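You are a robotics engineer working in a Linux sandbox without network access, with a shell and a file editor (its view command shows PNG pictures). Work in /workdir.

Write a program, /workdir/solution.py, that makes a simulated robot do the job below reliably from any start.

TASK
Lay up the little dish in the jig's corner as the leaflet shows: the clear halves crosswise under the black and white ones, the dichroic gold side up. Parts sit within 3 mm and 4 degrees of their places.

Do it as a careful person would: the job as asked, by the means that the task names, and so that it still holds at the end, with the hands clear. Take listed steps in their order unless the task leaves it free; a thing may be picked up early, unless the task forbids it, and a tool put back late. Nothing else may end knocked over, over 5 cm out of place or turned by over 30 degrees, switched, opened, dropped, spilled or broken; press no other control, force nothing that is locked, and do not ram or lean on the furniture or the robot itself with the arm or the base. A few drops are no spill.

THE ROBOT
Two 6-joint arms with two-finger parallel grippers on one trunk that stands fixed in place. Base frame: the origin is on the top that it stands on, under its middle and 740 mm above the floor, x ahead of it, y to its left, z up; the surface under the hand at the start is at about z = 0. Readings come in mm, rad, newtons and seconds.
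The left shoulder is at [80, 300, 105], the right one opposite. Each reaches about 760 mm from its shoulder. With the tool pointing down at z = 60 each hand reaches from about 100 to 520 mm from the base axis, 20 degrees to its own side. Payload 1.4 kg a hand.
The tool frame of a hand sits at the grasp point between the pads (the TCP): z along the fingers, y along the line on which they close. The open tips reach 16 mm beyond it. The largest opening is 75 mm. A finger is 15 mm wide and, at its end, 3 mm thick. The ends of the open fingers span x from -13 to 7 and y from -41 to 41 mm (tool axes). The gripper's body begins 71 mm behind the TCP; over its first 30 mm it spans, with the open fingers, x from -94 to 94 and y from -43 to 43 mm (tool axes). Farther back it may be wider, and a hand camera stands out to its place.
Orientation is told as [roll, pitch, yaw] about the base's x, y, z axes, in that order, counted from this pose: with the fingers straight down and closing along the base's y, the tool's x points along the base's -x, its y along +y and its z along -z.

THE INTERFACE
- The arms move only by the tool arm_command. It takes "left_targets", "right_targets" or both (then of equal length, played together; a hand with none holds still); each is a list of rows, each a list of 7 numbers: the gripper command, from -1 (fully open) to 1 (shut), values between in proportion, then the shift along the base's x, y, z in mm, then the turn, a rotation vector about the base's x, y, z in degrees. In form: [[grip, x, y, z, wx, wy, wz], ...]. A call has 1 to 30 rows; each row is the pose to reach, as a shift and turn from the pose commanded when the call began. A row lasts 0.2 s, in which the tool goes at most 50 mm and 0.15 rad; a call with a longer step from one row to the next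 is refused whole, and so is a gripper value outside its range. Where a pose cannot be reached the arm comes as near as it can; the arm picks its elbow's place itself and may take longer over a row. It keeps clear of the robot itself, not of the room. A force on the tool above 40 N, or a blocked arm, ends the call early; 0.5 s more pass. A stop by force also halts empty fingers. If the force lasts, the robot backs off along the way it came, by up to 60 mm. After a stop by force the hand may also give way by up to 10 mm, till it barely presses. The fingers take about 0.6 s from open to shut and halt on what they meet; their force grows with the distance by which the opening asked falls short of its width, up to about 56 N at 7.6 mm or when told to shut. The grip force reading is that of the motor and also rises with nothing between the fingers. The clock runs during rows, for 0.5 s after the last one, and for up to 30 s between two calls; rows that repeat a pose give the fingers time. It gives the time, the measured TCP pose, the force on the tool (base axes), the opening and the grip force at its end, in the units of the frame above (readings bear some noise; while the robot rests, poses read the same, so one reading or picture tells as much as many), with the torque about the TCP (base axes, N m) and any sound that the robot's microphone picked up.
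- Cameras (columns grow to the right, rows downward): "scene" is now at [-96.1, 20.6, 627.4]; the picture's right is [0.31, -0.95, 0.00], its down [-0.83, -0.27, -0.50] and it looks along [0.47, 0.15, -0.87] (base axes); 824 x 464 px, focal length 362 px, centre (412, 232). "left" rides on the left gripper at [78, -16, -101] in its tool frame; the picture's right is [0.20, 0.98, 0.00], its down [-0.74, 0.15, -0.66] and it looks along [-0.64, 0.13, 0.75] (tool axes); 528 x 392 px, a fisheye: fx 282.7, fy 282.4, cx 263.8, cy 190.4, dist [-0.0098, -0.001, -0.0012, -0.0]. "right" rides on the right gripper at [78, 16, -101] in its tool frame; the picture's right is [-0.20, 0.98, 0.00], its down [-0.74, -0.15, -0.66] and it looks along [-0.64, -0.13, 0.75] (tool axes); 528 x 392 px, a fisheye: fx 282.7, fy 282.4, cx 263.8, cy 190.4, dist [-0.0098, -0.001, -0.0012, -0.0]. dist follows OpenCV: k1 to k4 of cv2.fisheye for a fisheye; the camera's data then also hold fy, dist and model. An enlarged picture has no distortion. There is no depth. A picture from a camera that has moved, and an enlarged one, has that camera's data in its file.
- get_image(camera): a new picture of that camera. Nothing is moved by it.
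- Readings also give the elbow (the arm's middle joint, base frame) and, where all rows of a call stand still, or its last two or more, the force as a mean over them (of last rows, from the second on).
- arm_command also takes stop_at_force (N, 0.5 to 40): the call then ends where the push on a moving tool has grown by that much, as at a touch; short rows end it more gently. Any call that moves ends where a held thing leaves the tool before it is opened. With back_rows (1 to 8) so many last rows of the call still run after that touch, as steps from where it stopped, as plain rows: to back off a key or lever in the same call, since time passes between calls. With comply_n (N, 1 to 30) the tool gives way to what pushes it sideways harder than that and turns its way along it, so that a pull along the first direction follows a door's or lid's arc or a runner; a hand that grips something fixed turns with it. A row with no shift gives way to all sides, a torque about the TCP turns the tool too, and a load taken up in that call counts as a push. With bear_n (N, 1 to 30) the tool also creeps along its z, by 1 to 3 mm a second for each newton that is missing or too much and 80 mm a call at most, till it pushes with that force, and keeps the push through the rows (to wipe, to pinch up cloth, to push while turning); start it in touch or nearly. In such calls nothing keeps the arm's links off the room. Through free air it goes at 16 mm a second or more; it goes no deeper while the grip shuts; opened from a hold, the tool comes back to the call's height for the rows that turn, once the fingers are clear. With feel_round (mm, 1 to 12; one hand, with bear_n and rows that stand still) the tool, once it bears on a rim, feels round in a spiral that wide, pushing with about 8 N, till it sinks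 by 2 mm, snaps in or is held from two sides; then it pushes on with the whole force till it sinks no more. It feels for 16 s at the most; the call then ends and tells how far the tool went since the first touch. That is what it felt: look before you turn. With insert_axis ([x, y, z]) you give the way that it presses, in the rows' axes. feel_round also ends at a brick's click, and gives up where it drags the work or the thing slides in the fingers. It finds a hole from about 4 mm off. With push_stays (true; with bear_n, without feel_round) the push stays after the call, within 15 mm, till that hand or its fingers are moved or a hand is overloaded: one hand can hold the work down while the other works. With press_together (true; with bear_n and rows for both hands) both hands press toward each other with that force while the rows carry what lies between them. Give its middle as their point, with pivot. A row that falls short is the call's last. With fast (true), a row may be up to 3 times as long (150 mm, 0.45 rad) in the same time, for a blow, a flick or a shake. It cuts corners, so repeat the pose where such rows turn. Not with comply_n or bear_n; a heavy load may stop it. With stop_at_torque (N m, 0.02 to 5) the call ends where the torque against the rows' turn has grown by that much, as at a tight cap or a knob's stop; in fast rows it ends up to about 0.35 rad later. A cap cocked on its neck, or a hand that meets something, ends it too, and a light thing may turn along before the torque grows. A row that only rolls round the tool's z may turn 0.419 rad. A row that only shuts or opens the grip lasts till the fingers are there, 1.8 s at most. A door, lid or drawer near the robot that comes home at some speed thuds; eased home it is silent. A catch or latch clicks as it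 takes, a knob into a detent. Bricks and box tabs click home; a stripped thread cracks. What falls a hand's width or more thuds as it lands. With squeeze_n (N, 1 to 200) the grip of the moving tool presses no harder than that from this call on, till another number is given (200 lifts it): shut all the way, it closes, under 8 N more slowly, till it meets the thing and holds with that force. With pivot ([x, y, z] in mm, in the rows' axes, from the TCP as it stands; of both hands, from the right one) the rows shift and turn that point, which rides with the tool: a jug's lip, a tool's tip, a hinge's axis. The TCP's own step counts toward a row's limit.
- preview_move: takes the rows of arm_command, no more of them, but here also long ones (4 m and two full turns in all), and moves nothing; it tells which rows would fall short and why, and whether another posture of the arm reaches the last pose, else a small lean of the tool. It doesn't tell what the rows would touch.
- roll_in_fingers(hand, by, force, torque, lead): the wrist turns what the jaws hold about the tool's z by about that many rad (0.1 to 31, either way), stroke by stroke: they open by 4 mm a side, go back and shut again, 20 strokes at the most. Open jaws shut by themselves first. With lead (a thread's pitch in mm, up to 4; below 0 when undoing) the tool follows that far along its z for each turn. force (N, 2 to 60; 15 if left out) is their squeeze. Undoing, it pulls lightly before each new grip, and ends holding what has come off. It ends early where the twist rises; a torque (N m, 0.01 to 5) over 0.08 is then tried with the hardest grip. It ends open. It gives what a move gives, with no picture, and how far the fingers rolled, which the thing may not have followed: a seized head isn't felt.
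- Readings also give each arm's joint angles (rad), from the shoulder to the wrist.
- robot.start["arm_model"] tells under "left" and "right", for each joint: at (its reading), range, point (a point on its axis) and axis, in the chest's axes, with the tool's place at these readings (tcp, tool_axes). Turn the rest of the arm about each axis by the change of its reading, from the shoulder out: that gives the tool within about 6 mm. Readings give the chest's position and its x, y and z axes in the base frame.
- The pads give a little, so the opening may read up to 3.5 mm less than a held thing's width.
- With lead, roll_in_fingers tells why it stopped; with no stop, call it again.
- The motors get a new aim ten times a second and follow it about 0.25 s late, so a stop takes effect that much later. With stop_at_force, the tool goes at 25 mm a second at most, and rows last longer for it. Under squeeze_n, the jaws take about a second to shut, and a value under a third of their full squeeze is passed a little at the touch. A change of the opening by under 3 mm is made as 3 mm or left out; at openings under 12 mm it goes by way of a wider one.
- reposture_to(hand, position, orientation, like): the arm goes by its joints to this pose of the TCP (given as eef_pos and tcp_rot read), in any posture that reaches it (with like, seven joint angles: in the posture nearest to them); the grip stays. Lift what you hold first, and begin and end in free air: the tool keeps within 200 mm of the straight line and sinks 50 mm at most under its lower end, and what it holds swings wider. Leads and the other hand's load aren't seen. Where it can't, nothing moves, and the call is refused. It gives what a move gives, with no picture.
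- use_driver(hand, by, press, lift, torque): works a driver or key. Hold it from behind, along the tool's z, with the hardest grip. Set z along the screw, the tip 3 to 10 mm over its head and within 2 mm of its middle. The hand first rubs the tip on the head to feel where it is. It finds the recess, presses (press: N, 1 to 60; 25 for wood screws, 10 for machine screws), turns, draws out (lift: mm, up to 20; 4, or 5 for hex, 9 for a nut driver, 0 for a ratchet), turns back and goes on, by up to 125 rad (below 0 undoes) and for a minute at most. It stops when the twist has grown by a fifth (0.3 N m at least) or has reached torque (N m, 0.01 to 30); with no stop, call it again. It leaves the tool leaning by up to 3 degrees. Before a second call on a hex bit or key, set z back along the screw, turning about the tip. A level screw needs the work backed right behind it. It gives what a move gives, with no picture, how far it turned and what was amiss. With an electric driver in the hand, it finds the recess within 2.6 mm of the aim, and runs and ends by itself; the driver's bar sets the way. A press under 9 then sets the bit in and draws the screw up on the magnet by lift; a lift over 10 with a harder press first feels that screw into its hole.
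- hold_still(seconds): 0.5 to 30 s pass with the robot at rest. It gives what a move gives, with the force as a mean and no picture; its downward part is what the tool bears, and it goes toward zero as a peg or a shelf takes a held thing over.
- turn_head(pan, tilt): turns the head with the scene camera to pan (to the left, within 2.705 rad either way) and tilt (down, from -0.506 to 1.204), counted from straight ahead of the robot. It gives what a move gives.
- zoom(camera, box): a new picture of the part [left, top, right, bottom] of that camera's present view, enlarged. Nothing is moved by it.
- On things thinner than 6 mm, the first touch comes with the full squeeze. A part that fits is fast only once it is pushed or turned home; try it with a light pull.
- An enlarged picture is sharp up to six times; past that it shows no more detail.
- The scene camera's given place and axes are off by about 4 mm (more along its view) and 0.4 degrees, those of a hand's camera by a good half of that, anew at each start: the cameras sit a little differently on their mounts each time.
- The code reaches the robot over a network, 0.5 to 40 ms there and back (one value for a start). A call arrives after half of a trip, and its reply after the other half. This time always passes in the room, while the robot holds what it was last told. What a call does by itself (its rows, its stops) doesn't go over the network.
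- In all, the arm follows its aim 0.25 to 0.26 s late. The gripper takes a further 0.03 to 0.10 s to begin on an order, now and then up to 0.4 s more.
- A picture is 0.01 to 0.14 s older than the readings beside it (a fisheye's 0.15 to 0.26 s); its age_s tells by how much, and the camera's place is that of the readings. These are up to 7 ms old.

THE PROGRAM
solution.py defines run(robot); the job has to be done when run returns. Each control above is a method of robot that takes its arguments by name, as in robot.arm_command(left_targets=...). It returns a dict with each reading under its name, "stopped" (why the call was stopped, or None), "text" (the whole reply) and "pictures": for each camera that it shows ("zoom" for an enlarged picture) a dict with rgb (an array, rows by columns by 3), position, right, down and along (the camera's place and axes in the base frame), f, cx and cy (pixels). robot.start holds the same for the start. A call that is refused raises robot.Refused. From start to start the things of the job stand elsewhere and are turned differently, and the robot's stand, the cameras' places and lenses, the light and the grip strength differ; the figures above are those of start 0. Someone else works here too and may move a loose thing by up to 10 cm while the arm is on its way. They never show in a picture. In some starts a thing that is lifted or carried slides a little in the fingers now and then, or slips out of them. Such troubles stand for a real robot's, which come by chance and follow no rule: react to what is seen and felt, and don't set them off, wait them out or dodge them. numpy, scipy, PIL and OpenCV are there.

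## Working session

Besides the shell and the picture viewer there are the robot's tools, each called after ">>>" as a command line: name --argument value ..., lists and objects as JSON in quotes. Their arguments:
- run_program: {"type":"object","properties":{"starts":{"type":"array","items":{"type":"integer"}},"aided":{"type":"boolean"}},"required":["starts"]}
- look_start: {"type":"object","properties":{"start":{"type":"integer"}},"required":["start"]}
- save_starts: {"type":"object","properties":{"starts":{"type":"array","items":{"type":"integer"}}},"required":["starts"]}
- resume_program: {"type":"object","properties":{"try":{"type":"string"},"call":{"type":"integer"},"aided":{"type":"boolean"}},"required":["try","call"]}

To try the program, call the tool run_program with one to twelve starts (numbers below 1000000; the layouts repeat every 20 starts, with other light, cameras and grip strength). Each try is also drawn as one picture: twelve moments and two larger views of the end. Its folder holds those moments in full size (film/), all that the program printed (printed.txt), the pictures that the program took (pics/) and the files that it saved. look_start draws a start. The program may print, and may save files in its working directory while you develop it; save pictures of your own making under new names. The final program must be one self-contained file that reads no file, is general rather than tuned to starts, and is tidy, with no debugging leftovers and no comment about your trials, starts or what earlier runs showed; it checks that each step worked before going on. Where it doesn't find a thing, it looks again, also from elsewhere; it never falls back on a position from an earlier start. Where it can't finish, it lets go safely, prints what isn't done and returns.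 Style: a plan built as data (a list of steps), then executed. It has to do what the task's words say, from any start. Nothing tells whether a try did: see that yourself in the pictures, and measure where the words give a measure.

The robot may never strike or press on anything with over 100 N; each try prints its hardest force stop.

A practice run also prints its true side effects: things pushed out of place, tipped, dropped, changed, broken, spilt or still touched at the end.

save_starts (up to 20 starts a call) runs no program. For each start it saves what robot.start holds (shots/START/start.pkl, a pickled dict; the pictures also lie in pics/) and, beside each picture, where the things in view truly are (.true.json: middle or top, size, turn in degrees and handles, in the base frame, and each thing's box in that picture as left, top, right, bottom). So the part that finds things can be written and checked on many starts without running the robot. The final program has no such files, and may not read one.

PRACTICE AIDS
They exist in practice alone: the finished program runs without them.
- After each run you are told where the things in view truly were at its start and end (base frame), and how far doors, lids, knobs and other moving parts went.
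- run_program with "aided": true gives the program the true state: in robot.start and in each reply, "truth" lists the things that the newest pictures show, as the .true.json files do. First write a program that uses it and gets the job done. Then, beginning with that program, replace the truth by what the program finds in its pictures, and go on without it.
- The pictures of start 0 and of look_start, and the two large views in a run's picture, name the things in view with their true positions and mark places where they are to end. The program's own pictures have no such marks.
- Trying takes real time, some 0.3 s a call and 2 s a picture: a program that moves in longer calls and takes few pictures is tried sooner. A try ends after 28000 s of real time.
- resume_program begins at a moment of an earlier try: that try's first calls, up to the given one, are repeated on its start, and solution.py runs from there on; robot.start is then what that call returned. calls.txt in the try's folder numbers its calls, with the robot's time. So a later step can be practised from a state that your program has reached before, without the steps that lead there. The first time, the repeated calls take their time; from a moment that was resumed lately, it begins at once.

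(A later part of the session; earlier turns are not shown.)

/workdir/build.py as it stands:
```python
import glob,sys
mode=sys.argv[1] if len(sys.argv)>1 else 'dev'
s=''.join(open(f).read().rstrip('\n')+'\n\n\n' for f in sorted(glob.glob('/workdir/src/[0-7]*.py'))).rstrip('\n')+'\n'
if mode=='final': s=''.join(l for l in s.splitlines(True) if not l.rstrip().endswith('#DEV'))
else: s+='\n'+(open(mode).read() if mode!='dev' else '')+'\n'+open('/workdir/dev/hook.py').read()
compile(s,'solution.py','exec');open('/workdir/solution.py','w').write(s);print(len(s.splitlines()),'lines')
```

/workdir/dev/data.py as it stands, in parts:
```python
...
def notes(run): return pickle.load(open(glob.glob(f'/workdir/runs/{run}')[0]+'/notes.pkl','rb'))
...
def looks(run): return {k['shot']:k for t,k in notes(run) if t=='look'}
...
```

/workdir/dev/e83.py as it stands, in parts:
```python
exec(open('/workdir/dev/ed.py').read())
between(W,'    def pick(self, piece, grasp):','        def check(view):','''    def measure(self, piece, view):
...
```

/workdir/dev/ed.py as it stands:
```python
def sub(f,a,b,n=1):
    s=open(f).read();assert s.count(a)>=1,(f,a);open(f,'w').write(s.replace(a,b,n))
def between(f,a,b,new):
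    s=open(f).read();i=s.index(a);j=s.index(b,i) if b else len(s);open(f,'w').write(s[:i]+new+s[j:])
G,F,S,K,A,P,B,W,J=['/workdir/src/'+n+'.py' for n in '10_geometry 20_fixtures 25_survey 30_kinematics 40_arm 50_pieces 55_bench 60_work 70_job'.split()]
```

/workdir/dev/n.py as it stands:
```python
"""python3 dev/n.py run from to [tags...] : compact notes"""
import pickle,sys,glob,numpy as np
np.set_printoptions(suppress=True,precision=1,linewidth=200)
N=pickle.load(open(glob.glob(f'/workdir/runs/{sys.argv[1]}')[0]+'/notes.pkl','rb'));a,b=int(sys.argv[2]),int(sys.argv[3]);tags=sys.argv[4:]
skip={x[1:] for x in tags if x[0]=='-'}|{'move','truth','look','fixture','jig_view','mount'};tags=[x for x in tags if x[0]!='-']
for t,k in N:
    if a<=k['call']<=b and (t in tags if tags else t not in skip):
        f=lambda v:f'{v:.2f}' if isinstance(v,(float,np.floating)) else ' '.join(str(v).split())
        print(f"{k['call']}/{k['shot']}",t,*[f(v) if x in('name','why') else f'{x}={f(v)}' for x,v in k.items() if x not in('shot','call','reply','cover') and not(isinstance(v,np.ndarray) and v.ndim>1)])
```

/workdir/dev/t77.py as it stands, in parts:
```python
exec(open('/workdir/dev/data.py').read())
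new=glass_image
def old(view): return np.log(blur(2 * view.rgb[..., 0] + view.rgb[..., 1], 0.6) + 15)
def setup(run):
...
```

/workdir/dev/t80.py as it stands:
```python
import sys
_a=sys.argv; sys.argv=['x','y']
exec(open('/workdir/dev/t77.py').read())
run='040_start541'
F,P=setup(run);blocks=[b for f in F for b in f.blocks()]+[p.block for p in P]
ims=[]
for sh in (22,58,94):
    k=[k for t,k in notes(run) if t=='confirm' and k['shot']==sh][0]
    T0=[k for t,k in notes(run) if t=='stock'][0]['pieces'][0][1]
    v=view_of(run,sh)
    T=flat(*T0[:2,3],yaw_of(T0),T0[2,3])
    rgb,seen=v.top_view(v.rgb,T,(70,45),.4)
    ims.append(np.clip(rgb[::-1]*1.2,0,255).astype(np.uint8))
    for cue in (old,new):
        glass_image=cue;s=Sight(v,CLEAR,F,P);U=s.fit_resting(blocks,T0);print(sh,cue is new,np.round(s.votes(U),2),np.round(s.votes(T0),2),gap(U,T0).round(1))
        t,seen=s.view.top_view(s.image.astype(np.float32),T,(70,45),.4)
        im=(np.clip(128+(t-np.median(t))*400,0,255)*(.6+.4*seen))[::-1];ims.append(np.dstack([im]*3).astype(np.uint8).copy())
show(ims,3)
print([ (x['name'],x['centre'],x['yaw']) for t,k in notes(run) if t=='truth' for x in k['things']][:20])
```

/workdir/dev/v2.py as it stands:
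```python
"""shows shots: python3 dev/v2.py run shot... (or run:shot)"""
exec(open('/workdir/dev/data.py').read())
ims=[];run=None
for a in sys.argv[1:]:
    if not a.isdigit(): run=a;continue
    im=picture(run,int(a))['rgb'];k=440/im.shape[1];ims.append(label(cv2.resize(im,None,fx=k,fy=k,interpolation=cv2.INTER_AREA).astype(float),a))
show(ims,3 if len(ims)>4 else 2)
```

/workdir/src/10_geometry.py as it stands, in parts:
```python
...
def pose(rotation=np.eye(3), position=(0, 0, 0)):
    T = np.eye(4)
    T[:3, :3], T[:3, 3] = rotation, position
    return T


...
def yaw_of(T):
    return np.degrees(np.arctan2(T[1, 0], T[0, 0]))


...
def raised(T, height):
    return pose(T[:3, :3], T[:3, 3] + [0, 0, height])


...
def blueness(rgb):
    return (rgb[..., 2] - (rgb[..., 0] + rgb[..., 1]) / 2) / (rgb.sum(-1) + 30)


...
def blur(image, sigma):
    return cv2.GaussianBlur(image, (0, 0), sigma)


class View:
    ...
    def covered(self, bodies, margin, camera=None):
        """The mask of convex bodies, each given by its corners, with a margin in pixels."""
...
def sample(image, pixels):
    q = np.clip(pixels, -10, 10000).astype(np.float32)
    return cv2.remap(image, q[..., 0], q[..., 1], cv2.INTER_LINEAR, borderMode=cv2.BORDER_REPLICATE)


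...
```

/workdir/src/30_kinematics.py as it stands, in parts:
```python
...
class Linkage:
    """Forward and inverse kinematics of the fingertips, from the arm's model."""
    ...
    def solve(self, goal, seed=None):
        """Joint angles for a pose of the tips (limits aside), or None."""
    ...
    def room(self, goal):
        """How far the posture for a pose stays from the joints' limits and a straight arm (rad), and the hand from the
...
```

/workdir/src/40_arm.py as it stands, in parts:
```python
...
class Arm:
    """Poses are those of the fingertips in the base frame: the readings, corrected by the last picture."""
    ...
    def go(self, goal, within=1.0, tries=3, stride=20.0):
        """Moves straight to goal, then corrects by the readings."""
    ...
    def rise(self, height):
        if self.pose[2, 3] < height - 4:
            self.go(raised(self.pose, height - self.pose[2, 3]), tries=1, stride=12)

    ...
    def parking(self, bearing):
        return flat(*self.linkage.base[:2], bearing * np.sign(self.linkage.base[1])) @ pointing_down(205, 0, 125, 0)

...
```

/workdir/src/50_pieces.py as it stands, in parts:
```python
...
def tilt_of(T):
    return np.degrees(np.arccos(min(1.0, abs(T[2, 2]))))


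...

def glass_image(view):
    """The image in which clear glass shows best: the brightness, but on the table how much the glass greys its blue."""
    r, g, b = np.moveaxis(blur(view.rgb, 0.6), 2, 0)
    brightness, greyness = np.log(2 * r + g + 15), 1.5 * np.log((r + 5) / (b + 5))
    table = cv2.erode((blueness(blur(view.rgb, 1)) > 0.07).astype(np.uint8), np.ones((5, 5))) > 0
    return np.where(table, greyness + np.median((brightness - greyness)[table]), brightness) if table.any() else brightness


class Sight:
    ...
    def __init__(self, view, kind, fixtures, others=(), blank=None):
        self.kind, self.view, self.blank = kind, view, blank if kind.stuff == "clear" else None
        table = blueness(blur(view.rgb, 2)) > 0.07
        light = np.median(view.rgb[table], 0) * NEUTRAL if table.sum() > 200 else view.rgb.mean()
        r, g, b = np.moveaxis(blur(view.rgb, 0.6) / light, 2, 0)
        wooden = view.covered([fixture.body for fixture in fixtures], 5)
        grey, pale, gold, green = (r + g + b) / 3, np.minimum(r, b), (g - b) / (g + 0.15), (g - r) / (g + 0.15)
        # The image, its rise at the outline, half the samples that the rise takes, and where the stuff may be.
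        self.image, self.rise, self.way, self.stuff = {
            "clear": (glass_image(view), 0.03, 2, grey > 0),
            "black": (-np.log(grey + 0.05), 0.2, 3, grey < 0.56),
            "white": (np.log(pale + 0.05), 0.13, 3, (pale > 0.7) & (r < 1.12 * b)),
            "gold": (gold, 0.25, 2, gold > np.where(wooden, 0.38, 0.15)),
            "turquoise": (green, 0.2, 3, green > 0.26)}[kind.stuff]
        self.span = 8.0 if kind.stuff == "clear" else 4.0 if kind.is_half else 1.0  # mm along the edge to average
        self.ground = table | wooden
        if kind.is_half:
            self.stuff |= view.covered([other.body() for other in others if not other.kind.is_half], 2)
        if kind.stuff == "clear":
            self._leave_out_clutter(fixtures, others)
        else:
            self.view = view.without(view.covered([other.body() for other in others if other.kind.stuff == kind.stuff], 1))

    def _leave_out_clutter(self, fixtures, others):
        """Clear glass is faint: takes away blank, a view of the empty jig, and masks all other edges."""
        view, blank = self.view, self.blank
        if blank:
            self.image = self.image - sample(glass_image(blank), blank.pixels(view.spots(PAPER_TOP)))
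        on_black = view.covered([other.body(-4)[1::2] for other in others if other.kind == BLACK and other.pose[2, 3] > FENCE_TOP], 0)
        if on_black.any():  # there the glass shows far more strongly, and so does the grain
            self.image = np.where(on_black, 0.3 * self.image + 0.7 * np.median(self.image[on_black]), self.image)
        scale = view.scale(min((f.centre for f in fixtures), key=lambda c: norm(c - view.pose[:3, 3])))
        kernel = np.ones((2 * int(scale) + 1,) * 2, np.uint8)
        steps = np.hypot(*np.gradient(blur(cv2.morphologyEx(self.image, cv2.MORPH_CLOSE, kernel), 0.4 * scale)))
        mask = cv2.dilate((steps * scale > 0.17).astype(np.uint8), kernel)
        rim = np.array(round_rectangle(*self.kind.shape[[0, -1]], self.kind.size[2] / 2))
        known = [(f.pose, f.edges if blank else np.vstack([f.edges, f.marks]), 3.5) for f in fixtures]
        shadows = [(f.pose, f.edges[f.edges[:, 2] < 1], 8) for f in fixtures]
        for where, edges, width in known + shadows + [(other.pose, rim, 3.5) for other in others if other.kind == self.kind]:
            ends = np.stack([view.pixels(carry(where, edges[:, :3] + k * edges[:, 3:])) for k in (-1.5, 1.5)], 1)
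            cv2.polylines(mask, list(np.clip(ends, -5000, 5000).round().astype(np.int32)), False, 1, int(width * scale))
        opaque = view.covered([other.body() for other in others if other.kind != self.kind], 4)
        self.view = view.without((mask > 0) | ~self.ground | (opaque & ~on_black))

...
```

```bash
cd /workdir && python3 - <<'EOF'
exec(open('/workdir/dev/ed.py').read())
sub(P,'''def glass_image(view):
    """The image in which clear glass shows best: the brightness, but on the table how much the glass greys its blue."""''','''def glass_image(view, fixtures):
    """The image in which clear glass shows best: the brightness, but on the table how much the glass greys its blue."""''')
sub(P,'''    table = cv2.erode((blueness(blur(view.rgb, 1)) > 0.07).astype(np.uint8), np.ones((5, 5))) > 0
''','''    table = cv2.erode((blueness(blur(view.rgb, 1)) > 0.07).astype(np.uint8), np.ones((5, 5))) > 0
    table &= ~view.covered([fixture.body for fixture in fixtures], 0)  # a rest's mat can look as blue
''')
sub(P,'"clear": (glass_image(view), 0.03','"clear": (glass_image(view, fixtures), 0.03')
sub(P,'sample(glass_image(blank), blank','sample(glass_image(blank, fixtures), blank')
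EOF
grep -n "def body" -B1 -A6 src/20_fixtures.py; cat src/40_arm.py; python3 dev/n.py 040_start559 376 420 -hidden | cut -c1-200 | tail -32
```

```text
56-    @property
57:    def body(self):
58-        """The corners of its board."""
59-        return carry(self.pose, box_corners(*zip(self.low[0], self.high[0])))
60-
61-    def distance(self, point):
62-        """How far a point is outside the outline, seen from above; negative inside."""
63-        p = carry(inverse(self.pose), point)[..., :2]
# ---------------------------------------------------------------- an arm, steered by its own camera

FRICTION = np.radians([0.05, 0.14, 0.08, 0.06, 0.07, 0.06])  # how far each joint's aim is made to lead it
FINGER = [(0, (-5.3, 5.6), 2.8), (-18, (-21.2, 6.4), 5.4), (-71, (-71, 8), 24)]  # sections: z, x span, thickness
FINGER_EDGE = [(5.6, 0), (0, 0)] + [(-5.3 + 0.88 * z, z) for z in range(0, -25, -4)]  # x and z along its end and back
PAD_OVERHANG = 1.6  # the fingers touch this much before their seen ends do
PALM = box_corners((-95, 11), (-65, 65), (-82, -126))
LOST = spread([15] * 3, [4] * 3)  # the doubt about a pose that only the readings tell
ERRORS = spread(np.radians([1, 1, 1, 2, 2, 2]), [8] * 3)  # the doubt about the joints' zeros and the place of the arm's foot
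NEAR_REACHES, WIDE_REACHES = (14, 8, 4, 3, 3), (40, 30, 20, 12, 6, 4, 3, 3)  # in pixels, for each round of a match
LINK_END = box_corners(*[(-40, 40)] * 3)
TRAVEL_HEIGHT = 48.0
TOUCH, LIGHT_TOUCH = 5.5, 2.5  # the strain that tells of a touch, and the strain at which the hand rests lightly
PARK_BEARINGS = (20, -30, 55)  # outward from straight ahead; the first is the usual one


class Trouble(Exception):
    """A step didn't work."""


def finger(opening, side, sections):
    return np.vstack([box_corners(xs, (side * opening / 2, side * (opening / 2 + thickness)), (z - PAD_OVERHANG,))
                      for z, xs, thickness in sections])


def hand_parts(opening):
    return [PALM] + [finger(opening, side, part) for side in (-1, 1) for part in (FINGER[:2], FINGER[1:])]


def pointing_down(x, y, z, yaw):
    """Fingertips at a place; at yaw 0 they close along y and the camera is on the robot's side."""
    return flat(x, y, yaw, z) @ pose(TOOL_DOWN)


class Arm:
    """Poses are those of the fingertips in the base frame: the readings, corrected by the last picture."""

    def __init__(self, robot, side):
        self.robot, self.side, self.linkage = robot, side, Linkage(robot.start, side)
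        self.reply, self.joints, self.grip = robot.start, self.linkage.home, -1.0
        self.lead, self.bias, self.doubt = np.zeros(6), np.zeros(6), LOST
        self.knowledge, self.evidence = np.linalg.inv(ERRORS), np.zeros(len(ERRORS))  # normal equations for those errors
        self.mount = inverse(self.linkage.tip) @ View(robot.start["pictures"][side]).pose
        self.mount_match, self.landmark, self.parked, self.load = 0.6, None, None, None
        self.strain = 0.0  # how much of the downward way asked for the hand hasn't gone

    @property
    def pose(self):
        return self.linkage.forward(self.joints + self.bias)[0]

    @property
    def opening(self):
        return self.reply[self.side + "_opening"]

    def _command(self, rows, first_grip=None, **options):
        rows = [[float(v) for v in (self.grip if k or first_grip is None else first_grip, *row)] for k, row in enumerate(rows)]
        try:
            self.reply = self.robot.arm_command(**{self.side + "_targets": rows}, **options)
        except self.robot.Refused as refusal:
            raise Trouble(f"a move was refused: {refusal}")
        joints = self.linkage.solve(tip_reading(self.reply, self.side), np.array(self.reply[self.side + "_joint angles"])[JOINTS])
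        note("move", side=self.side, last=np.array(rows[-1]), n=len(rows), stopped=self.reply["stopped"], reply=self.reply)  #DEV
        self.joints = self.joints if joints is None else joints

    def follow(self, path, first_grip=None):
        """Plays poses as rows, each joint's aim leading by its friction."""
        def aim(q, lead):
            return self.linkage.forward(q - self.bias + lead)[0] @ inverse(TIP)

        start, q, lead, rows = self.pose, self.joints + self.bias, self.lead, []
        origin = aim(q, lead)
        for goal in path:
            following = self.linkage.solve(goal, q)
            if following is None:
                raise Trouble("out of reach")
            lead = np.where(np.abs(following - q) > 7e-4, FRICTION * np.sign(following - q), lead)
            q = following
            rows.append(gap(aim(q, lead), origin))
        self._command(rows + rows[-1:], first_grip)
        self.lead, way = lead, gap(self.pose, start)
        way = norm(way[:3]) + 2 * norm(way[3:])
        self.doubt = self.doubt + spread([0.8 + 0.025 * way] * 3, [0.15 + 0.005 * way] * 3)
        self.strain += self.pose[2, 3] - path[-1][2, 3]
        if self.load and not self.holds(self.load.width):
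            raise Trouble(f"the {self.load.piece.kind.name} slipped out of the fingers")
        if self.reply["stopped"]:
            raise Trouble(f"a move was stopped: {self.reply['stopped']}")

    def holds(self, width):
        return abs(self.opening - (width - 0.8)) < 2.5

    def _line(self, goal, stride):
        """Poses on a straight line to goal that keeps off the arm's base, the wrist turning as its joints can."""
        start, q = self.pose, self.joints + self.bias
        end = self.linkage.solve(goal)
        if end is None:
            raise Trouble("out of reach")
        stages = [self.linkage.forward(joints)[0] for joints in np.linspace(q, end, 5)]
        turning = 4 * max(norm(gap(b, a)[3:]) for a, b in zip(stages, stages[1:]))
        n = int(np.ceil(max(norm(goal[:3, 3] - start[:3, 3]) / stride, np.abs(end - q).sum() / 0.16, turning / 6, 0.5)))
        path = []
        for t in np.arange(1, n + 1) / n:
            T = self.linkage.forward(q + t * (end - q))[0]
            out = start[:3, 3] + t * (goal[:3, 3] - start[:3, 3]) - self.linkage.base
            out[:2] *= max(1, min(190, norm((T[:3, 3] - self.linkage.base)[:2])) / norm(out[:2]))
            path.append(pose(T[:3, :3], self.linkage.base + out))
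        return path

    def go(self, goal, within=1.0, tries=3, stride=20.0):
        """Moves straight to goal, then corrects by the readings."""
        self.parked = None
        for k in range(tries):
            miss = gap(goal, self.pose)
            if k and norm(miss[:3]) < within and norm(miss[3:]) < 0.7 * within:
                break
            path = self._line(goal, stride)
            while len(path) > 28:
                self.follow(path[:24])
                path = self._line(goal, stride)
            self.follow(path)

    def rise(self, height):
        if self.pose[2, 3] < height - 4:
            self.go(raised(self.pose, height - self.pose[2, 3]), tries=1, stride=12)

    def touch_down(self):
        """Lowers the fingertips till they rest lightly on what is under them."""
        for _ in range(5):
            if self.strain < TOUCH:
                self.go(raised(self.pose, -3), tries=1)
        self.go(raised(self.pose, self.strain - LIGHT_TOUCH), tries=1)

    def travel(self, goal):
        """Goes to goal, or to a safe height over it, by way of that height."""
        height = max(TRAVEL_HEIGHT, min(self.pose[2, 3], goal[2, 3]))
        self.rise(height)
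        goal = raised(goal, max(0, height - goal[2, 3]))
        self._expect(goal)
        self.go(goal, 3, 2)
        self.strain = 0.0

    def _learn(self):
        """Notes how far the pose just seen is from the readings."""
        read, J, _ = self.linkage.forward(self.joints)
        effects = np.hstack([J, np.eye(6, 3)])
        weighed = effects.T @ np.linalg.inv(self.doubt + spread([3] * 3, [1] * 3))
        self.knowledge, self.evidence = self.knowledge + weighed @ effects, self.evidence + weighed @ gap(self.pose, read)

    def _expect(self, goal):
        """Takes on the correction that all looks so far make likely at goal."""
        errors, q = np.linalg.solve(self.knowledge, self.evidence), self.linkage.solve(goal)
        if q is not None:
            shift = np.linalg.lstsq(self.linkage.forward(q)[1], np.r_[errors[6:], 0, 0, 0], rcond=1e-3)[0]
            self.bias, self.doubt = errors[:6] + shift, self.doubt + LOST / 16

    def parking(self, bearing):
        return flat(*self.linkage.base[:2], bearing * np.sign(self.linkage.base[1])) @ pointing_down(205, 0, 125, 0)

    def park(self, bearing=PARK_BEARINGS[0]):
        """Draws back, clear of the work."""
        if self.parked != bearing:
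            self.rise(80)
            self.go(self.parking(bearing), tries=1, stride=30)
            self.parked = bearing
            if self.mount_match <= 0.6:
                self.picture()

    def bodies(self, tips):
        """Convex bodies that hold the arm, with its fingertips at a pose."""
        joints = self.linkage.forward(self.linkage.solve(tips))[2]
        links = [np.vstack([a + LINK_END, b + LINK_END]) for a, b in zip(joints, joints[1:])]
        camera = np.vstack([carry(self.mount, 0.6 * LINK_END), PALM])
        return links + [carry(tips, part) for part in (camera, *hand_parts(self.opening))]

    def set_grip(self, opening, **options):
        self.grip = float(np.clip(1 - opening / 37.5, -1, 1))
        self._command(np.zeros((3, 6)), **options)

    def open_on_the_way(self, path):
        """Follows poses and lets go once the hand is moving."""
        shut, self.grip, self.load = self.grip, -0.2, None
        self.follow(path, shut)

    def picture(self):
        """The hand camera's view, with the hand masked."""
        view = View(self.robot.get_image(camera=self.side)["pictures"][self.side])
        if self.mount_match < 0.8 and self.opening > 70:
            self._find_mount(view)
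        tips = self.pose
        view.pose = tips @ self.mount
        return view.without(view.covered([carry(tips, part) for part in hand_parts(self.opening)], 4))

    def _find_mount(self, view):
        """Measures where the camera really sits, from the outline of the open fingers."""
        image, shift = blur(view.rgb[..., 2], 0.6), np.zeros(3)
        for reach in (16, 10, 5, 3, 2):
            sides = [outline(view, finger(self.opening, side, FINGER[:2]) + shift, self.mount, 1.2) for side in (-1, 1)]
            points, normals = (np.vstack(v) for v in zip(*sides))
            points, keep = points - shift, points[:, 2] - shift[2] > FINGER[1][0]
            found, ok = find_edges(image, view.pixels(points + shift, self.mount), normals, reach, 10)
            ok &= keep
            shift, misses, _ = robust_fit(lambda v: ((view.pixels(points + v, self.mount) - found) * normals).sum(1)[ok],
                                          spread(4, 4, 4), reach / 8, shift)
        share = (np.abs(misses) < 0.6).sum() / keep.sum()
        note("mount", side=self.side, shift=shift, share=share)  #DEV
        if share > self.mount_match:
            self.mount, self.mount_match = pose(position=-shift) @ self.mount, share

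    def _register(self, view, fixture, cover):
        """The step from the supposed pose to the one from which a fixture looks as it does; the rest as Fixture.match gives it."""
        tips, known = self.pose, fixture is self.landmark
        near = known and np.trace(self.doubt[:3, :3]) < 40
        # Each try is made only if the share of matching edges is still under its first entry.
        tries = [(1.0, np.zeros(6), self.doubt, NEAR_REACHES)] * int(near)
        tries += [(0.7, np.zeros(6), self.doubt + LOST * (near or not known), WIDE_REACHES)]
        tries += [(0.6, np.r_[fixture.pose[:3, :3] @ shift, 0, 0, 0], LOST, WIDE_REACHES)
                  for shift in ((28, 0, 0), (-28, 0, 0), (0, 28, 0), (0, -28, 0))]
        best = np.zeros(6), self.doubt, 0, 0.0
        for enough, start, prior, reaches in tries:
            if best[3] < enough:
                step, doubt, count, share = fixture.match(view, lambda v: inverse(fixture.pose) @ moved(tips, start + v) @ self.mount,
                                                          prior, reaches, cover=cover)
                if count * share > (1.5 if start.any() else 1.2) * best[2] * best[3]:
                    best = start + step, doubt, count, share
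        return best

    def look(self, fixtures, cover):
        """Takes a picture and corrects the arm's pose by the first fixture that matches; cover holds bodies to ignore."""
        view, tips = self.picture(), self.pose
        bare = view.without(view.covered([carry(tips @ self.load.held, slab(self.load.piece.kind.size, 4))], 5)) if self.load else view
        for fixture in fixtures:
            step, doubt, count, share = self._register(bare, fixture, cover)
            q = self.linkage.solve(moved(tips, step), self.joints + self.bias)
            note("look", side=self.side, name=fixture.name, step=step, sd=np.sqrt(np.diag(doubt)), count=count, share=share, tips=moved(tips, step), mount=self.mount, fixture=fixture.pose, opening=self.opening, cover=cover + ([carry(moved(tips, step) @ self.load.held, slab(self.load.piece.kind.size, 4))] if self.load else []))  #DEV
            if count > 50 and share > 0.3 and q is not None:
                self.bias, self.doubt, self.landmark = q - self.joints, doubt, fixture
                self._learn()
                view.pose = self.pose @ self.mount
                return view
        if fixtures[0].distance(tips[:3, 3]) < 0:  # over the bare table the readings and the touch will do
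            raise Trouble(f"the {self.side} hand can't make out where it is")
        note("blind", side=self.side, tips=tips[:3, 3])  #DEV
        self.landmark, self.doubt = None, LOST
        return view

376/139 state errors=[('cle', 0.0, 0.0, 0.0), ('cle', 0.0, 0.0, 0.0), ('bla', 0.0, 0.0, 0.2)]
376/139 grasp white half side=right shift=0 angle=0 gap=8.00 lean=16 risk=0 foot=0.50 at=[282.1 73.8 13. ] to=[327.9 115.4 15. ]
379/140 confirm white half pro=1.00 contra=0.00 d=[ 0.2 -0.3 -0.1 0.3 -0.1 0.1]
382/141 confirm white half pro=0.92 contra=0.08 d=[ 0.1 -0.4 0.2 0.1 0.1 -0. ]
382/141 steer k=1.00 off=[ 2.5 0.7 1.8 -0.1 -0.1 0.4] strain=1.88
385/142 confirm white half pro=0.93 contra=0.07 d=[-0. 0.1 -0.1 -0. -0.1 -0. ]
385/142 steer k=1.10 off=[ 0.4 1.1 2.4 0.2 -0. 0.2] strain=0.28
387/143 steer k=1.00 off=[0.2 0.8 0.9 0.2 0. 0.1] strain=0.97
393/143 gripped white half opening=49.10 off=[0.7 1.8 2. ] tips=-0.34
397/144 load white half pro=0.44 contra=0.19 d=[-0. 0.2 -0.1 0. -1.3 0.2]
399/145 load white half pro=0.47 contra=0.17 d=[-1. 0.3 -0. 0. -2.6 0.1]
399/145 steer k=1.00 off=[ 1.6 0.5 2.5 0.2 -2.6 -0.3] strain=1.38
401/146 load white half pro=0.45 contra=0.19 d=[-1.5 0.1 -0. 0. -3.1 0.1]
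401/146 steer k=1.10 off=[-2.6 2.6 2.9 0.9 -0.7 0.2] strain=3.42
403/147 load white half pro=0.47 contra=0.16 d=[-2.2 0.2 -0. 0. -4.5 -0. ]
403/147 steer k=1.20 off=[ 2.5 -1. 0.6 0. -4.6 0. ] strain=4.68
405/148 load white half pro=0.38 contra=0.26 d=[ 0.1 0. 0.1 -0. 0.1 -0.1]
405/148 steer k=1.30 off=[ 0.6 -0.5 -1. -0.4 0. -0.2] strain=4.43
409/149 steer k=1.00 off=[ 1.2 1.1 0.7 0.4 -0.2 -0.1] strain=4.88
414/150 steer k=1.10 off=[-0.2 -2.4 -0.3 -0.6 0.2 -0. ] strain=1.65
417/151 steer k=1.20 off=[ 0.7 -0.4 -0.6 -0.2 0.1 -0. ] strain=0.46
418/151 released white half at=[ 84.8 -55.7 16.6] tips=15.78
419/151 TROUBLE out of reach
419/151 TROUBLE out of reach
419/151 TROUBLE out of reach
419/151 TROUBLE out of reach
419/151 TROUBLE out of reach
419/151 TROUBLE out of reach
419/151 TROUBLE out of reach
419/151 TROUBLE out of reach
419/151 TROUBLE out of reach
419/151 TROUBLE out of reach
```

```bash
cd /workdir && cat src/30_kinematics.py; python3 build.py >/dev/null; cat > dev/t81.py <<'EOF'
exec(open('/workdir/dev/data.py').read())
run='040_start559'
mv=[k for t,k in notes(run) if t=='move'][-3:]
for k in mv: print(k['side'],k['last'].round(1),k['stopped'],k['reply']['right_eef_pos'],k['reply']['right_tcp_rot'],k['reply']['right_joint angles'])
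print(list(looks(run).values())[-1]['tips'].round(2))
st=pickle.load(open(glob.glob('/workdir/shots/*/start.pkl')[0],'rb'))
L=Linkage(st,'right');T=list(looks(run).values())[-1]['tips']
for h in (0,14,30,45,65,80): print(h,L.solve(raised(T,h)),L.room(raised(T,h)))
EOF
python3 dev/t81.py; cat dev/core.py | head -20
```

```text
# ---------------------------------------------------------------- an arm's joints

TIP = pose(position=(1, 0, 16))  # the middle between the fingertips, in the tool frame
TOOL_DOWN = np.diag([-1.0, 1.0, -1.0])
BULK = np.vstack([box_corners((-92, -42, 8), (-43, 0, 43), (-100,)), (78, 0, -117)])  # the gripper's body and the camera
JOINTS = [0, 1, 3, 4, 5, 6]  # the readings that belong to real joints
ROLL_SPARE = 0.06  # rad kept from the ends of the wrist's roll, as its reading may be off


def tip_reading(reply, side):
    rotation = Rotation.from_euler("xyz", reply[side + "_tcp_rot"]).as_matrix() @ TOOL_DOWN
    return pose(rotation, reply[side + "_eef_pos"]) @ TIP


class Linkage:
    """Forward and inverse kinematics of the fingertips, from the arm's model."""

    def __init__(self, start, side):
        model = start["arm_model"][side]
        chest = pose(np.array(start["chest axes"]).T, start["chest position"])
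        self.home, self.limits = np.array(model["at"])[JOINTS], np.array(model["range"])[JOINTS]
        self.limits[-1] += ROLL_SPARE, -ROLL_SPARE
        self.points = carry(chest, np.array(model["point"])[JOINTS])
        axes = np.array(model["axis"])[JOINTS] @ chest[:3, :3].T
        self.axes = axes / norm(axes)[:, None]
        self.tip = tip_reading(start, side)
        self.base = self.points[0] * [1, 1, 0]
        self.span = norm(self.points[2] - self.points[1]) + norm(self.points[3] - self.points[2])

    def forward(self, q):
        """The tips' pose, the Jacobian (mm and degrees a radian) and the joints' places."""
        T, axes, points = np.eye(4), [], []
        for axis, point, angle in zip(self.axes, self.points, q - self.home):
            axes.append(T[:3, :3] @ axis)
            points.append(carry(T, point))
            R = turn(axis * angle)
            T = T @ pose(R, point - R @ point)
        T, axes, points = T @ self.tip, np.array(axes), np.array(points)
        return T, np.hstack([np.cross(axes, T[:3, 3] - points), np.degrees(axes)]).T, points

    def solve(self, goal, seed=None):
        """Joint angles for a pose of the tips (limits aside), or None."""
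        if seed is None:
            seed = self.home.copy()
            out = goal[:3, 3] - self.base
            bearing = np.arctan2(out[1], out[0])
            roll = np.radians(wrap(yaw_of(goal) + 180 - np.degrees(bearing)))
            seed[[0, 5]] = bearing * np.sign(self.axes[0, 2]), roll * np.sign(self.axes[5, 2])
        q, weights = np.array(seed, float), np.array([1, 1, 1, 4, 4, 4])
        for _ in range(25):
            T, J, _ = self.forward(q)
            miss, J = gap(goal, T) * weights, J * weights[:, None]
            if norm(miss) < 0.02:
                return q
            step = np.linalg.solve(J.T @ J + 20 * np.eye(6), J.T @ miss)
            q = q + step * min(1, 0.4 / np.abs(step).max())
        return None

    def room(self, goal):
        """How far the posture for a pose stays from the joints' limits and a straight arm (rad), and the hand from the
        upper arm (mm)."""
        q = self.solve(goal)
        if q is None:
            return -1.0, 0.0
        _, shoulder, elbow, wrist = self.forward(q)[2][:4]
        bend = 2 * np.arccos(min(1.0, norm(wrist - shoulder) / self.span))
        return (min((q - self.limits[:, 0]).min(), (self.limits[:, 1] - q).min(), (bend - 0.3) / 2),
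                norm(carry(goal, BULK)[:, None] - np.linspace(shoulder, elbow, 20)).min())
right [ 1.   0.9  1.4 -1.4 -0.1 -0.2 -0. ] None [329.0, 115.6, 36.2] [-0.009, -0.163, -0.035] [0.969, 1.072, 0.0, 0.539, 1.45, 1.712, 1.0]
right [-0.5  0.   0.   0.   0.   0.   0. ] None [329.0, 115.8, 34.7] [-0.009, -0.163, -0.035] [0.97, 1.07, 0.0, 0.55, 1.442, 1.712, 1.0]
right [-0.5 -0.8 -1.2 13.6  0.  -0.  -0. ] None [328.3, 115.0, 51.1] [-0.004, -0.164, -0.035] [0.97, 1.096, 0.0, 0.431, 1.529, 1.712, 1.0]
[[ -0.99   0.     0.15 325.11]
 [  0.     1.    -0.   114.41]
 [ -0.15  -0.    -0.99  17.31]
 [  0.     0.     0.     1.  ]]
0 [0.98 1.03 0.64 1.39 1.7  0.97] (np.float64(0.051402227694565816), np.float64(235.29469035549653))
14 [0.98 1.05 0.53 1.47 1.7  0.97] (np.float64(-0.004299073772511153), np.float64(221.5002816048227))
30 None (-1.0, 0.0)
45 None (-1.0, 0.0)
65 None (-1.0, 0.0)
80 None (-1.0, 0.0)
import glob,pickle,json,sys,time
def note(*a,**k): pass
for f in sorted(glob.glob('/workdir/src/[0-7]*.py')): exec(compile(open(f).read(),f,'exec'))
np.set_printoptions(suppress=True,precision=2,linewidth=170)
def show(ims,cols,name='a',k=1):
    ims=[cv2.resize(np.clip(i,0,255).astype(np.uint8),None,fx=k,fy=k,interpolation=cv2.INTER_CUBIC) for i in ims]
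    ims=[np.dstack([i]*3) if i.ndim==2 else i for i in ims]
    h=max(i.shape[0] for i in ims);w=max(i.shape[1] for i in ims)
    ims=[np.pad(i,((0,h-i.shape[0]+2),(0,w-i.shape[1]+2),(0,0))) for i in ims]
    while len(ims)%cols: ims.append(ims[0]*0)
    cv2.imwrite(f'/workdir/dev/{name}.png',np.vstack([np.hstack(ims[i:i+cols]) for i in range(0,len(ims),cols)])[...,::-1])
```

```bash
cd /workdir && for r in 553 545 555; do echo == $r; python3 dev/n.py 040_start$r 0 9000 TROUBLE grasp state pushed shove | cut -c1-200 | tail -22; done
```

```text
== 553
356/123 TROUBLE there is no way to take the white half
361/128 state errors=[('cle', 0.0, 0.0, 0.0), ('cle', 0.0, 0.0, 0.0), ('bla', 0.2, 0.0, -0.2)]
361/128 shove options=[np.int64(28), np.int64(7), np.int64(1000), np.int64(1000)]
361/128 TROUBLE there is no way to take the white half
366/133 state errors=[('cle', 0.0, 0.0, 0.0), ('cle', 0.0, 0.0, 0.0), ('bla', 0.2, 0.0, -0.2)]
366/133 shove options=[np.int64(28), np.int64(7), np.int64(1000), np.int64(1000)]
366/133 TROUBLE there is no way to take the white half
371/138 state errors=[('cle', 0.0, 0.0, 0.0), ('cle', 0.0, 0.0, 0.0), ('bla', 0.2, 0.0, -0.2)]
371/138 shove options=[np.int64(28), np.int64(7), np.int64(1000), np.int64(1000)]
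371/138 TROUBLE there is no way to take the white half
376/143 state errors=[('cle', 0.0, 0.0, 0.0), ('cle', 0.0, 0.0, 0.0), ('bla', 0.2, 0.0, -0.2)]
376/143 shove options=[np.int64(28), np.int64(7), np.int64(1000), np.int64(1000)]
376/143 TROUBLE there is no way to take the white half
381/148 state errors=[('cle', 0.0, 0.0, 0.0), ('cle', 0.0, 0.0, 0.0), ('bla', 0.2, 0.0, -0.2)]
381/148 shove options=[np.int64(28), np.int64(7), np.int64(1000), np.int64(1000)]
381/148 TROUBLE there is no way to take the white half
386/153 state errors=[('cle', 0.0, 0.0, 0.0), ('cle', 0.0, 0.0, 0.0), ('bla', 0.2, 0.0, -0.1)]
386/153 shove options=[np.int64(28), np.int64(7), np.int64(1000), np.int64(1000)]
386/153 TROUBLE there is no way to take the white half
391/158 state errors=[('cle', 0.0, 0.0, 0.0), ('cle', 0.0, 0.0, 0.0), ('bla', 0.2, 0.0, -0.2)]
391/158 shove options=[np.int64(28), np.int64(7), np.int64(1000), np.int64(1000)]
391/158 TROUBLE there is no way to take the white half
== 545
514/183 state errors=[('cle', 0.0, 0.0, 0.0), ('cle', 0.0, 0.0, 0.0), ('bla', 0.0, 0.0, 0.0)]
514/183 shove options=[np.int64(5007), np.int64(2000), np.int64(5014), np.int64(7)]
524/187 pushed white half side=right way=7 tips=2.82 want=43.10 got=42.60 yielded=0.17
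529/188 state errors=[('cle', 0.0, 0.0, 0.0), ('cle', 0.0, 0.0, 0.0), ('bla', 0.0, 0.0, -0.0)]
529/188 shove options=[np.int64(7000), np.int64(2000), np.int64(5007), np.int64(7)]
539/192 pushed white half side=right way=7 tips=3.64 want=40.25 got=40.80 yielded=1.01
544/193 state errors=[('cle', 0.0, 0.0, 0.0), ('cle', 0.0, 0.0, 0.0), ('bla', 0.0, 0.0, 0.0)]
544/193 shove options=[np.int64(6007), np.int64(2000), np.int64(6014), np.int64(7)]
556/198 pushed white half side=right way=7 tips=2.22 want=42.79 got=42.30 yielded=0.36
561/199 state errors=[('cle', 0.0, 0.0, 0.0), ('cle', 0.0, 0.0, 0.0), ('bla', 0.0, 0.0, 0.0)]
561/199 shove options=[np.int64(8000), np.int64(2000), np.int64(6007), np.int64(7)]
569/202 pushed white half side=right way=7 tips=4.66 want=40.91 got=40.50 yielded=0.46
574/203 state errors=[('cle', 0.0, 0.0, 0.0), ('cle', 0.0, 0.0, 0.0), ('bla', 0.0, 0.0, -0.0)]
574/203 shove options=[np.int64(7007), np.int64(2000), np.int64(7014), np.int64(7)]
583/206 pushed white half side=right way=7 tips=2.97 want=41.22 got=41.40 yielded=0
588/207 state errors=[('cle', 0.0, 0.0, 0.0), ('cle', 0.0, 0.0, 0.0), ('bla', 0.0, 0.0, 0.0)]
588/207 shove options=[np.int64(9000), np.int64(2000), np.int64(7007), np.int64(7)]
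596/210 pushed white half side=right way=7 tips=4.68 want=41.10 got=40.80 yielded=0.48
601/211 state errors=[('cle', 0.0, 0.0, 0.0), ('cle', 0.0, 0.0, 0.0), ('bla', 0.0, 0.0, 0.0)]
601/211 shove options=[np.int64(8007), np.int64(2000), np.int64(8014), np.int64(7)]
614/215 pushed white half side=right way=7 tips=3.58 want=44.99 got=45.30 yielded=0.16
619/216 state errors=[('cle', 0.0, 0.0, 0.0), ('cle', 0.0, 0.0, 0.0), ('bla', 0.0, 0.0, 0.0)]
== 555
556/193 state errors=[('cle', 0.0, 0.0, 0.0), ('cle', 0.0, 0.0, 0.0), ('bla', 0.0, 0.0, 0.0)]
556/193 shove options=[np.int64(2007), np.int64(7), np.int64(1007), np.int64(2000)]
565/196 pushed white half side=right way=7 tips=11.72 want=41.96 got=41.40 yielded=0.31
570/197 state errors=[('cle', 0.0, 0.0, 0.0), ('cle', 0.0, 0.0, 0.0), ('bla', 0.0, 0.0, 0.0)]
570/197 shove options=[np.int64(2007), np.int64(7), np.int64(2007), np.int64(2000)]
586/202 pushed white half side=right way=7 tips=8.28 want=43.40 got=43.50 yielded=0.46
591/203 state errors=[('cle', 0.0, 0.0, 0.0), ('cle', 0.0, 0.0, 0.0), ('bla', 0.0, 0.0, 0.0)]
591/203 shove options=[np.int64(3007), np.int64(7), np.int64(2007), np.int64(2000)]
600/206 pushed white half side=right way=7 tips=10.73 want=42.36 got=42.60 yielded=3.10
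605/207 state errors=[('cle', 0.0, 0.0, 0.0), ('cle', 0.0, 0.0, 0.0), ('bla', 0.0, 0.0, 0.0)]
605/207 shove options=[np.int64(3007), np.int64(7), np.int64(3007), np.int64(2000)]
614/210 pushed white half side=right way=7 tips=7.07 want=39.94 got=39.70 yielded=0
619/211 state errors=[('cle', 0.0, 0.0, 0.0), ('cle', 0.0, 0.0, 0.0), ('bla', 0.0, 0.0, 0.0)]
619/211 shove options=[np.int64(4007), np.int64(7), np.int64(3007), np.int64(2000)]
629/215 pushed white half side=right way=7 tips=10.83 want=39.90 got=39.70 yielded=2.04
634/216 state errors=[('cle', 0.0, 0.0, 0.0), ('cle', 0.0, 0.0, 0.0), ('bla', 0.0, 0.0, 0.0)]
634/216 shove options=[np.int64(4007), np.int64(7), np.int64(4007), np.int64(2000)]
642/219 pushed white half side=right way=7 tips=6.60 want=42.35 got=42.20 yielded=0
647/220 state errors=[('cle', 0.0, 0.0, 0.0), ('cle', 0.0, 0.0, 0.0), ('bla', 0.0, 0.0, 0.0)]
647/220 shove options=[np.int64(5007), np.int64(7), np.int64(4007), np.int64(2000)]
655/223 pushed white half side=right way=7 tips=10.07 want=41.12 got=40.60 yielded=2.11
660/224 state errors=[('cle', 0.0, 0.0, 0.0), ('cle', 0.0, 0.0, 0.0), ('bla', 0.0, 0.0, 0.0)]
```

```bash
cd /workdir && python3 - <<'EOF'
exec(open('/workdir/dev/ed.py').read())
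sub(A,'''    def rise(self, height):
        if self.pose[2, 3] < height - 4:
            self.go(raised(self.pose, height - self.pose[2, 3]), tries=1, stride=12)
''','''    def rise(self, height):
        """Goes straight up; an outstretched arm draws in as it does."""
        if self.pose[2, 3] < height - 4:
            goal, inward = raised(self.pose, height - self.pose[2, 3]), (self.linkage.base - self.pose[:3, 3]) * [1, 1, 0]
            goals = [pose(position=share * inward) @ goal for share in np.arange(0, 0.2, 0.02)]
            self.go(next((T for T in goals if self.linkage.solve(T) is not None), goal), tries=1, stride=12)
''')
EOF
cat >> dev/t81.py <<'EOF'
a=Arm.__new__(Arm);a.linkage=L;a.bias=np.zeros(6);a.joints=L.solve(raised(T,14));a.parked=None
def fol(path,first_grip=None):
    q=a.joints
    for P in path:
        q=L.solve(P,q);print(P[:3,3].round(0),None if q is None else q.round(2))
    a.joints=q
a.follow=fol;a.rise(80);a.go(a.parking(20),tries=1,stride=30)
EOF
python3 dev/t81.py | tail -32; sed -i 's/^new=glass_image/new=glass_image/; s/^def old(view):/def old(view,f=None):/' dev/t77.py; python3 dev/t80.py | head -6;  python3 dev/v2.py 040_start553 158 040_start545 216 040_start555 224 040_start550 100
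```

```text
[315.  98.  80.] [0.97 0.98 0.47 1.61 1.7  0.97]
[313.  83.  81.] [0.96 0.86 0.69 1.51 1.7  0.97]
[311.  69.  83.] [0.94 0.78 0.83 1.46 1.7  0.96]
[309.  54.  84.] [0.93 0.71 0.95 1.42 1.69 0.96]
[307.  39.  86.] [0.91 0.65 1.04 1.39 1.69 0.95]
[305.  25.  87.] [0.89 0.59 1.13 1.36 1.69 0.94]
[303.  10.  88.] [0.87 0.54 1.21 1.34 1.68 0.93]
[301.  -5.  90.] [0.85 0.49 1.28 1.33 1.68 0.92]
[299. -19.  91.] [0.82 0.44 1.34 1.31 1.68 0.91]
[297. -34.  93.] [0.8  0.39 1.4  1.3  1.67 0.89]
[295. -48.  94.] [0.77 0.35 1.46 1.3  1.67 0.88]
[293. -63.  95.] [0.74 0.31 1.51 1.29 1.67 0.86]
[291. -78.  97.] [0.71 0.27 1.56 1.28 1.66 0.84]
[289. -92.  98.] [0.68 0.23 1.6  1.28 1.66 0.82]
[ 287. -107.  100.] [0.65 0.19 1.64 1.28 1.65 0.8 ]
[ 285. -122.  101.] [0.61 0.15 1.68 1.28 1.65 0.77]
[ 284. -136.  102.] [0.57 0.12 1.72 1.28 1.64 0.74]
[ 282. -151.  104.] [0.53 0.09 1.75 1.29 1.64 0.71]
[ 280. -165.  105.] [0.49 0.05 1.78 1.29 1.63 0.68]
[ 278. -180.  107.] [0.44 0.03 1.8  1.29 1.63 0.65]
[ 276. -195.  108.] [ 0.39 -0.    1.82  1.3   1.63  0.61]
[ 274. -209.  110.] [ 0.34 -0.03  1.84  1.31  1.62  0.57]
[ 272. -224.  111.] [ 0.28 -0.05  1.86  1.31  1.62  0.52]
[ 270. -239.  112.] [ 0.23 -0.07  1.87  1.32  1.61  0.48]
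[ 268. -253.  114.] [ 0.17 -0.08  1.88  1.33  1.61  0.43]
[ 266. -270.  115.] [ 0.1  -0.1   1.89  1.34  1.6   0.37]
[ 264. -287.  117.] [ 0.02 -0.11  1.89  1.35  1.6   0.31]
[ 261. -303.  119.] [-0.05 -0.11  1.89  1.35  1.59  0.25]
[ 259. -320.  120.] [-0.13 -0.11  1.88  1.36  1.59  0.18]
[ 257. -337.  122.] [-0.2  -0.11  1.87  1.37  1.58  0.12]
[ 255. -353.  123.] [-0.28 -0.1   1.86  1.38  1.58  0.06]
[ 253. -370.  125.] [-0.35 -0.08  1.84  1.38  1.57  0.  ]
22 False [0.67 0.08] [0.67 0.06] [-0.1  0.1  0.  -0.1  0.  -0.8]
22 True [0.67 0.07] [0.67 0.06] [-0.1  0.1  0.  -0.1  0.  -0.8]
58 False [0.72 0.02] [0.73 0.01] [-0.2  0.1  0.  -0.   0.  -0.2]
58 True [0.72 0.01] [0.73 0.01] [-0.2  0.1  0.  -0.   0.  -0.2]
94 False [0.73 0.02] [0.73 0.02] [-0.2  0.3  0.  -0.  -0.   0.2]
94 True [0.74 0.02] [0.73 0.02] [-0.2  0.3  0.  -0.  -0.   0.1]
```

View /workdir/dev/a.png

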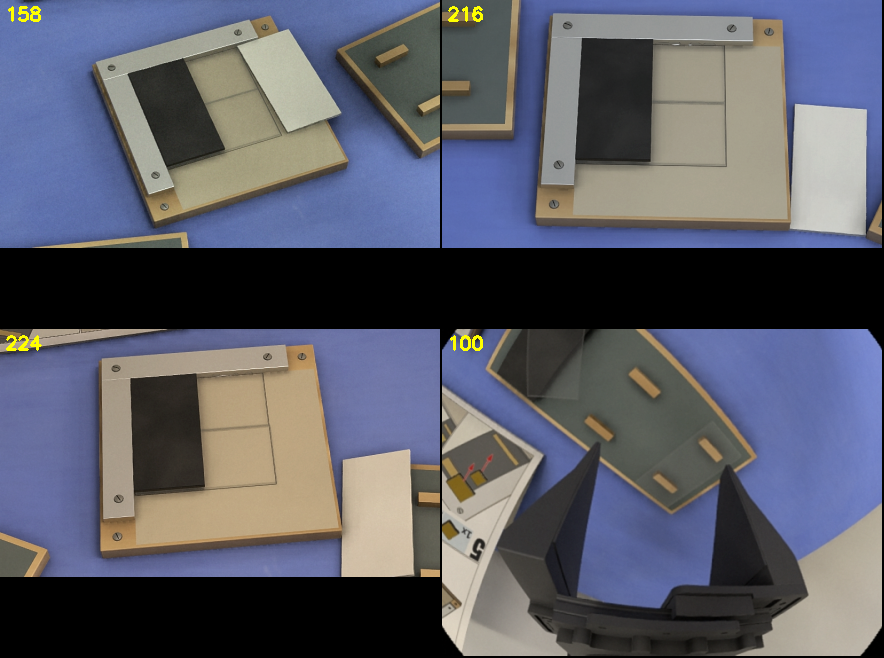

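```bash
cd /workdir && cat > dev/t82.py <<'EOF'
exec(open('/workdir/dev/data.py').read())
for run in ('040_start545','040_start555'):
    print(run);last=None;n=0
    for t,k in notes(run):
        if t in('confirm','search') and k['name']=='white half' and k['pro']>.5: last=k['pose'],k['shot'],t
        if t=='shove':
            n+=1
            if n<9: print(k['shot'],'seen',last[1:],last[0][:3,3].round(1),round(yaw_of(last[0]),1),round(tilt_of(last[0]),1),[int(v) for v in k['options']],[ (x['centre'],x['yaw']) for tt,kk in notes(run) if tt=='truth' and kk['shot']==k['shot'] for x in kk['things'] if 'white' in x['name']][:1])
        if t=='TROUBLE' : print(k['shot'],k['why'])
        if t=='grasp' and k['name']=='white half': print(k['shot'],'grasp',k.get('shift'),k['at'].round(0),k.get('to'))
EOF
python3 dev/t82.py; cat dev/t79.py
```

```text
040_start545
22 the clear half slipped out of the fingers
94 the black half slipped out of the fingers
99 seen (15, 'search') [ 285.6 -198.8   19. ] -25.0 0.0 [21, 7, 846, 972] [([285.0, -200.0, 21.0], -115.0)]
120 grasp 0 [ 286. -199.   19.] [334.98 -33.22  15.  ]
123 the white half slipped out of the fingers
128 seen (128, 'search') [ 308.8 -114.3    5.7] -5.5 13.6 [98, 14, 84, 1000] [([308.0, -115.0, 8.0], -96.0)]
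133 seen (128, 'search') [ 308.8 -114.3    5.7] -5.5 13.6 [7, 7, 7, 993] [([307.0, -123.0, 2.0], -92.0)]
137 seen (128, 'search') [ 308.8 -114.3    5.7] -5.5 13.6 [1098, 7, 7, 993] [([296.0, -121.0, 2.0], -94.0)]
141 seen (128, 'search') [ 308.8 -114.3    5.7] -5.5 13.6 [2000, 2000, 7, 7] [([296.0, -121.0, 2.0], -94.0)]
145 seen (128, 'search') [ 308.8 -114.3    5.7] -5.5 13.6 [1007, 2000, 1014, 7] [([297.0, -121.0, 2.0], -94.0)]
150 seen (128, 'search') [ 308.8 -114.3    5.7] -5.5 13.6 [3000, 2000, 1007, 7] [([297.0, -121.0, 2.0], -94.0)]
154 seen (128, 'search') [ 308.8 -114.3    5.7] -5.5 13.6 [2007, 2000, 2014, 7] [([297.0, -121.0, 2.0], -94.0)]
040_start555
24 the clear half slipped out of the fingers
78 the clear half slipped out of the fingers
103 the black half slipped out of the fingers
128 grasp 0 [ 237. -157.   19.] [336.68 -33.11  15.  ]
131 the white half slipped out of the fingers
137 seen (136, 'search') [ 253.9 -121.1   10.1] -8.5 23.5 [91, 1000, 63, 993] [([251.0, -120.0, 12.0], -99.0)]
143 seen (136, 'search') [ 253.9 -121.1   10.1] -8.5 23.5 [112, 1000, 49, 993] [([252.0, -119.0, 11.0], -99.0)]
149 seen (136, 'search') [ 253.9 -121.1   10.1] -8.5 23.5 [126, 1000, 28, 993] [([259.0, -118.0, 11.0], -97.0)]
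153 seen (136, 'search') [ 253.9 -121.1   10.1] -8.5 23.5 [147, 7, 7, 993] [([259.0, -118.0, 11.0], -97.0)]
158 seen (136, 'search') [ 253.9 -121.1   10.1] -8.5 23.5 [154, 7, 1007, 21] [([258.0, -118.0, 11.0], -97.0)]
163 seen (136, 'search') [ 253.9 -121.1   10.1] -8.5 23.5 [7, 21, 14, 7] [([258.0, -118.0, 11.0], -97.0)]
167 seen (136, 'search') [ 253.9 -121.1   10.1] -8.5 23.5 [1007, 986, 7, 7] [([258.0, -118.0, 11.0], -97.0)]
171 seen (136, 'search') [ 253.9 -121.1   10.1] -8.5 23.5 [1007, 21, 1014, 7] [([259.0, -118.0, 10.0], -98.0)]
exec(open('/workdir/dev/data.py').read())
st=pickle.load(open(sorted(glob.glob('/workdir/shots/*/start.pkl'))[0],'rb'))
class R: start=st
LOG=[]
def note(tag,**k):
    if tag=='grasp': LOG.append(k)
done=set()
for p in sorted(glob.glob('/workdir/runs/0[23][03678]_*'))[::-1]:
    run=os.path.basename(p);lay=int(run.split('start')[1])%20
    if int(run[:3])<26 or int(run[:3])==36 or lay in done or not os.path.exists(p+'/notes.pkl'): continue
    stock=[k for t,k in notes(run) if t=='stock'][0]
    if any(T is None for n,T in stock['pieces']): continue
    done.add(lay)
    job=Job(R,make_plan());b=job.bench
    b.fixtures=[Fixture('jig',JIG_BOXES,stock['fixtures'][0],JIG_MARKS)]+[Fixture('rest',REST_BOXES,T) for T in stock['fixtures'][1:]]
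    for pc,(n,T) in zip(b.pieces,stock['pieces']): pc.pose=T
    for rest in b.fixtures[1:]:
        rest.ribs=[(inverse(rest.pose)@w,s) for pc in b.pieces if rest.distance(pc.pose[:3,3])<0 for w,s in pc.kind.ribs_under(pc.pose)]
    sh=next(i for i,f in enumerate(files(run)) if 'scene' in f)+1;b.overview=View(picture(run,sh))
    b._draw_charts([x for a in b.arms for x in a.bodies(a.parking(20))]);res=[]
    for s in job.plan:
        g=job.worker.plan_carry(s.piece,s.piece.pose,job.landing(s));k=LOG[-1] if g else None
        res.append(f"{k['side'][0]}{k['lean']}" +(f"R{k['risk']}" if k['risk'] else '')+('n' if k['gap']<4 else '')+(f"s{k['shift']}" if k['shift'] else '')+('q' if k['angle'] else '')+{-1.6:'',.5:'F',1.3:'G'}[k['foot']] if g else 'via')
        s.piece.pose=job.landing(s)
        if s.kind.is_half:
            pl=[job.worker.plan_push(s.piece,b.jig.pose[:3,:3]@o) for o in OUTWARD]
            res[-1]+='/'+''.join('!' if not q else {-1.6:'a',.5:'f',1.3:'g'}[q[2].height] for q in pl)
        s.piece.pose=b.jig.pose@flat(*s.place)
    print(lay,' '.join(res))
```

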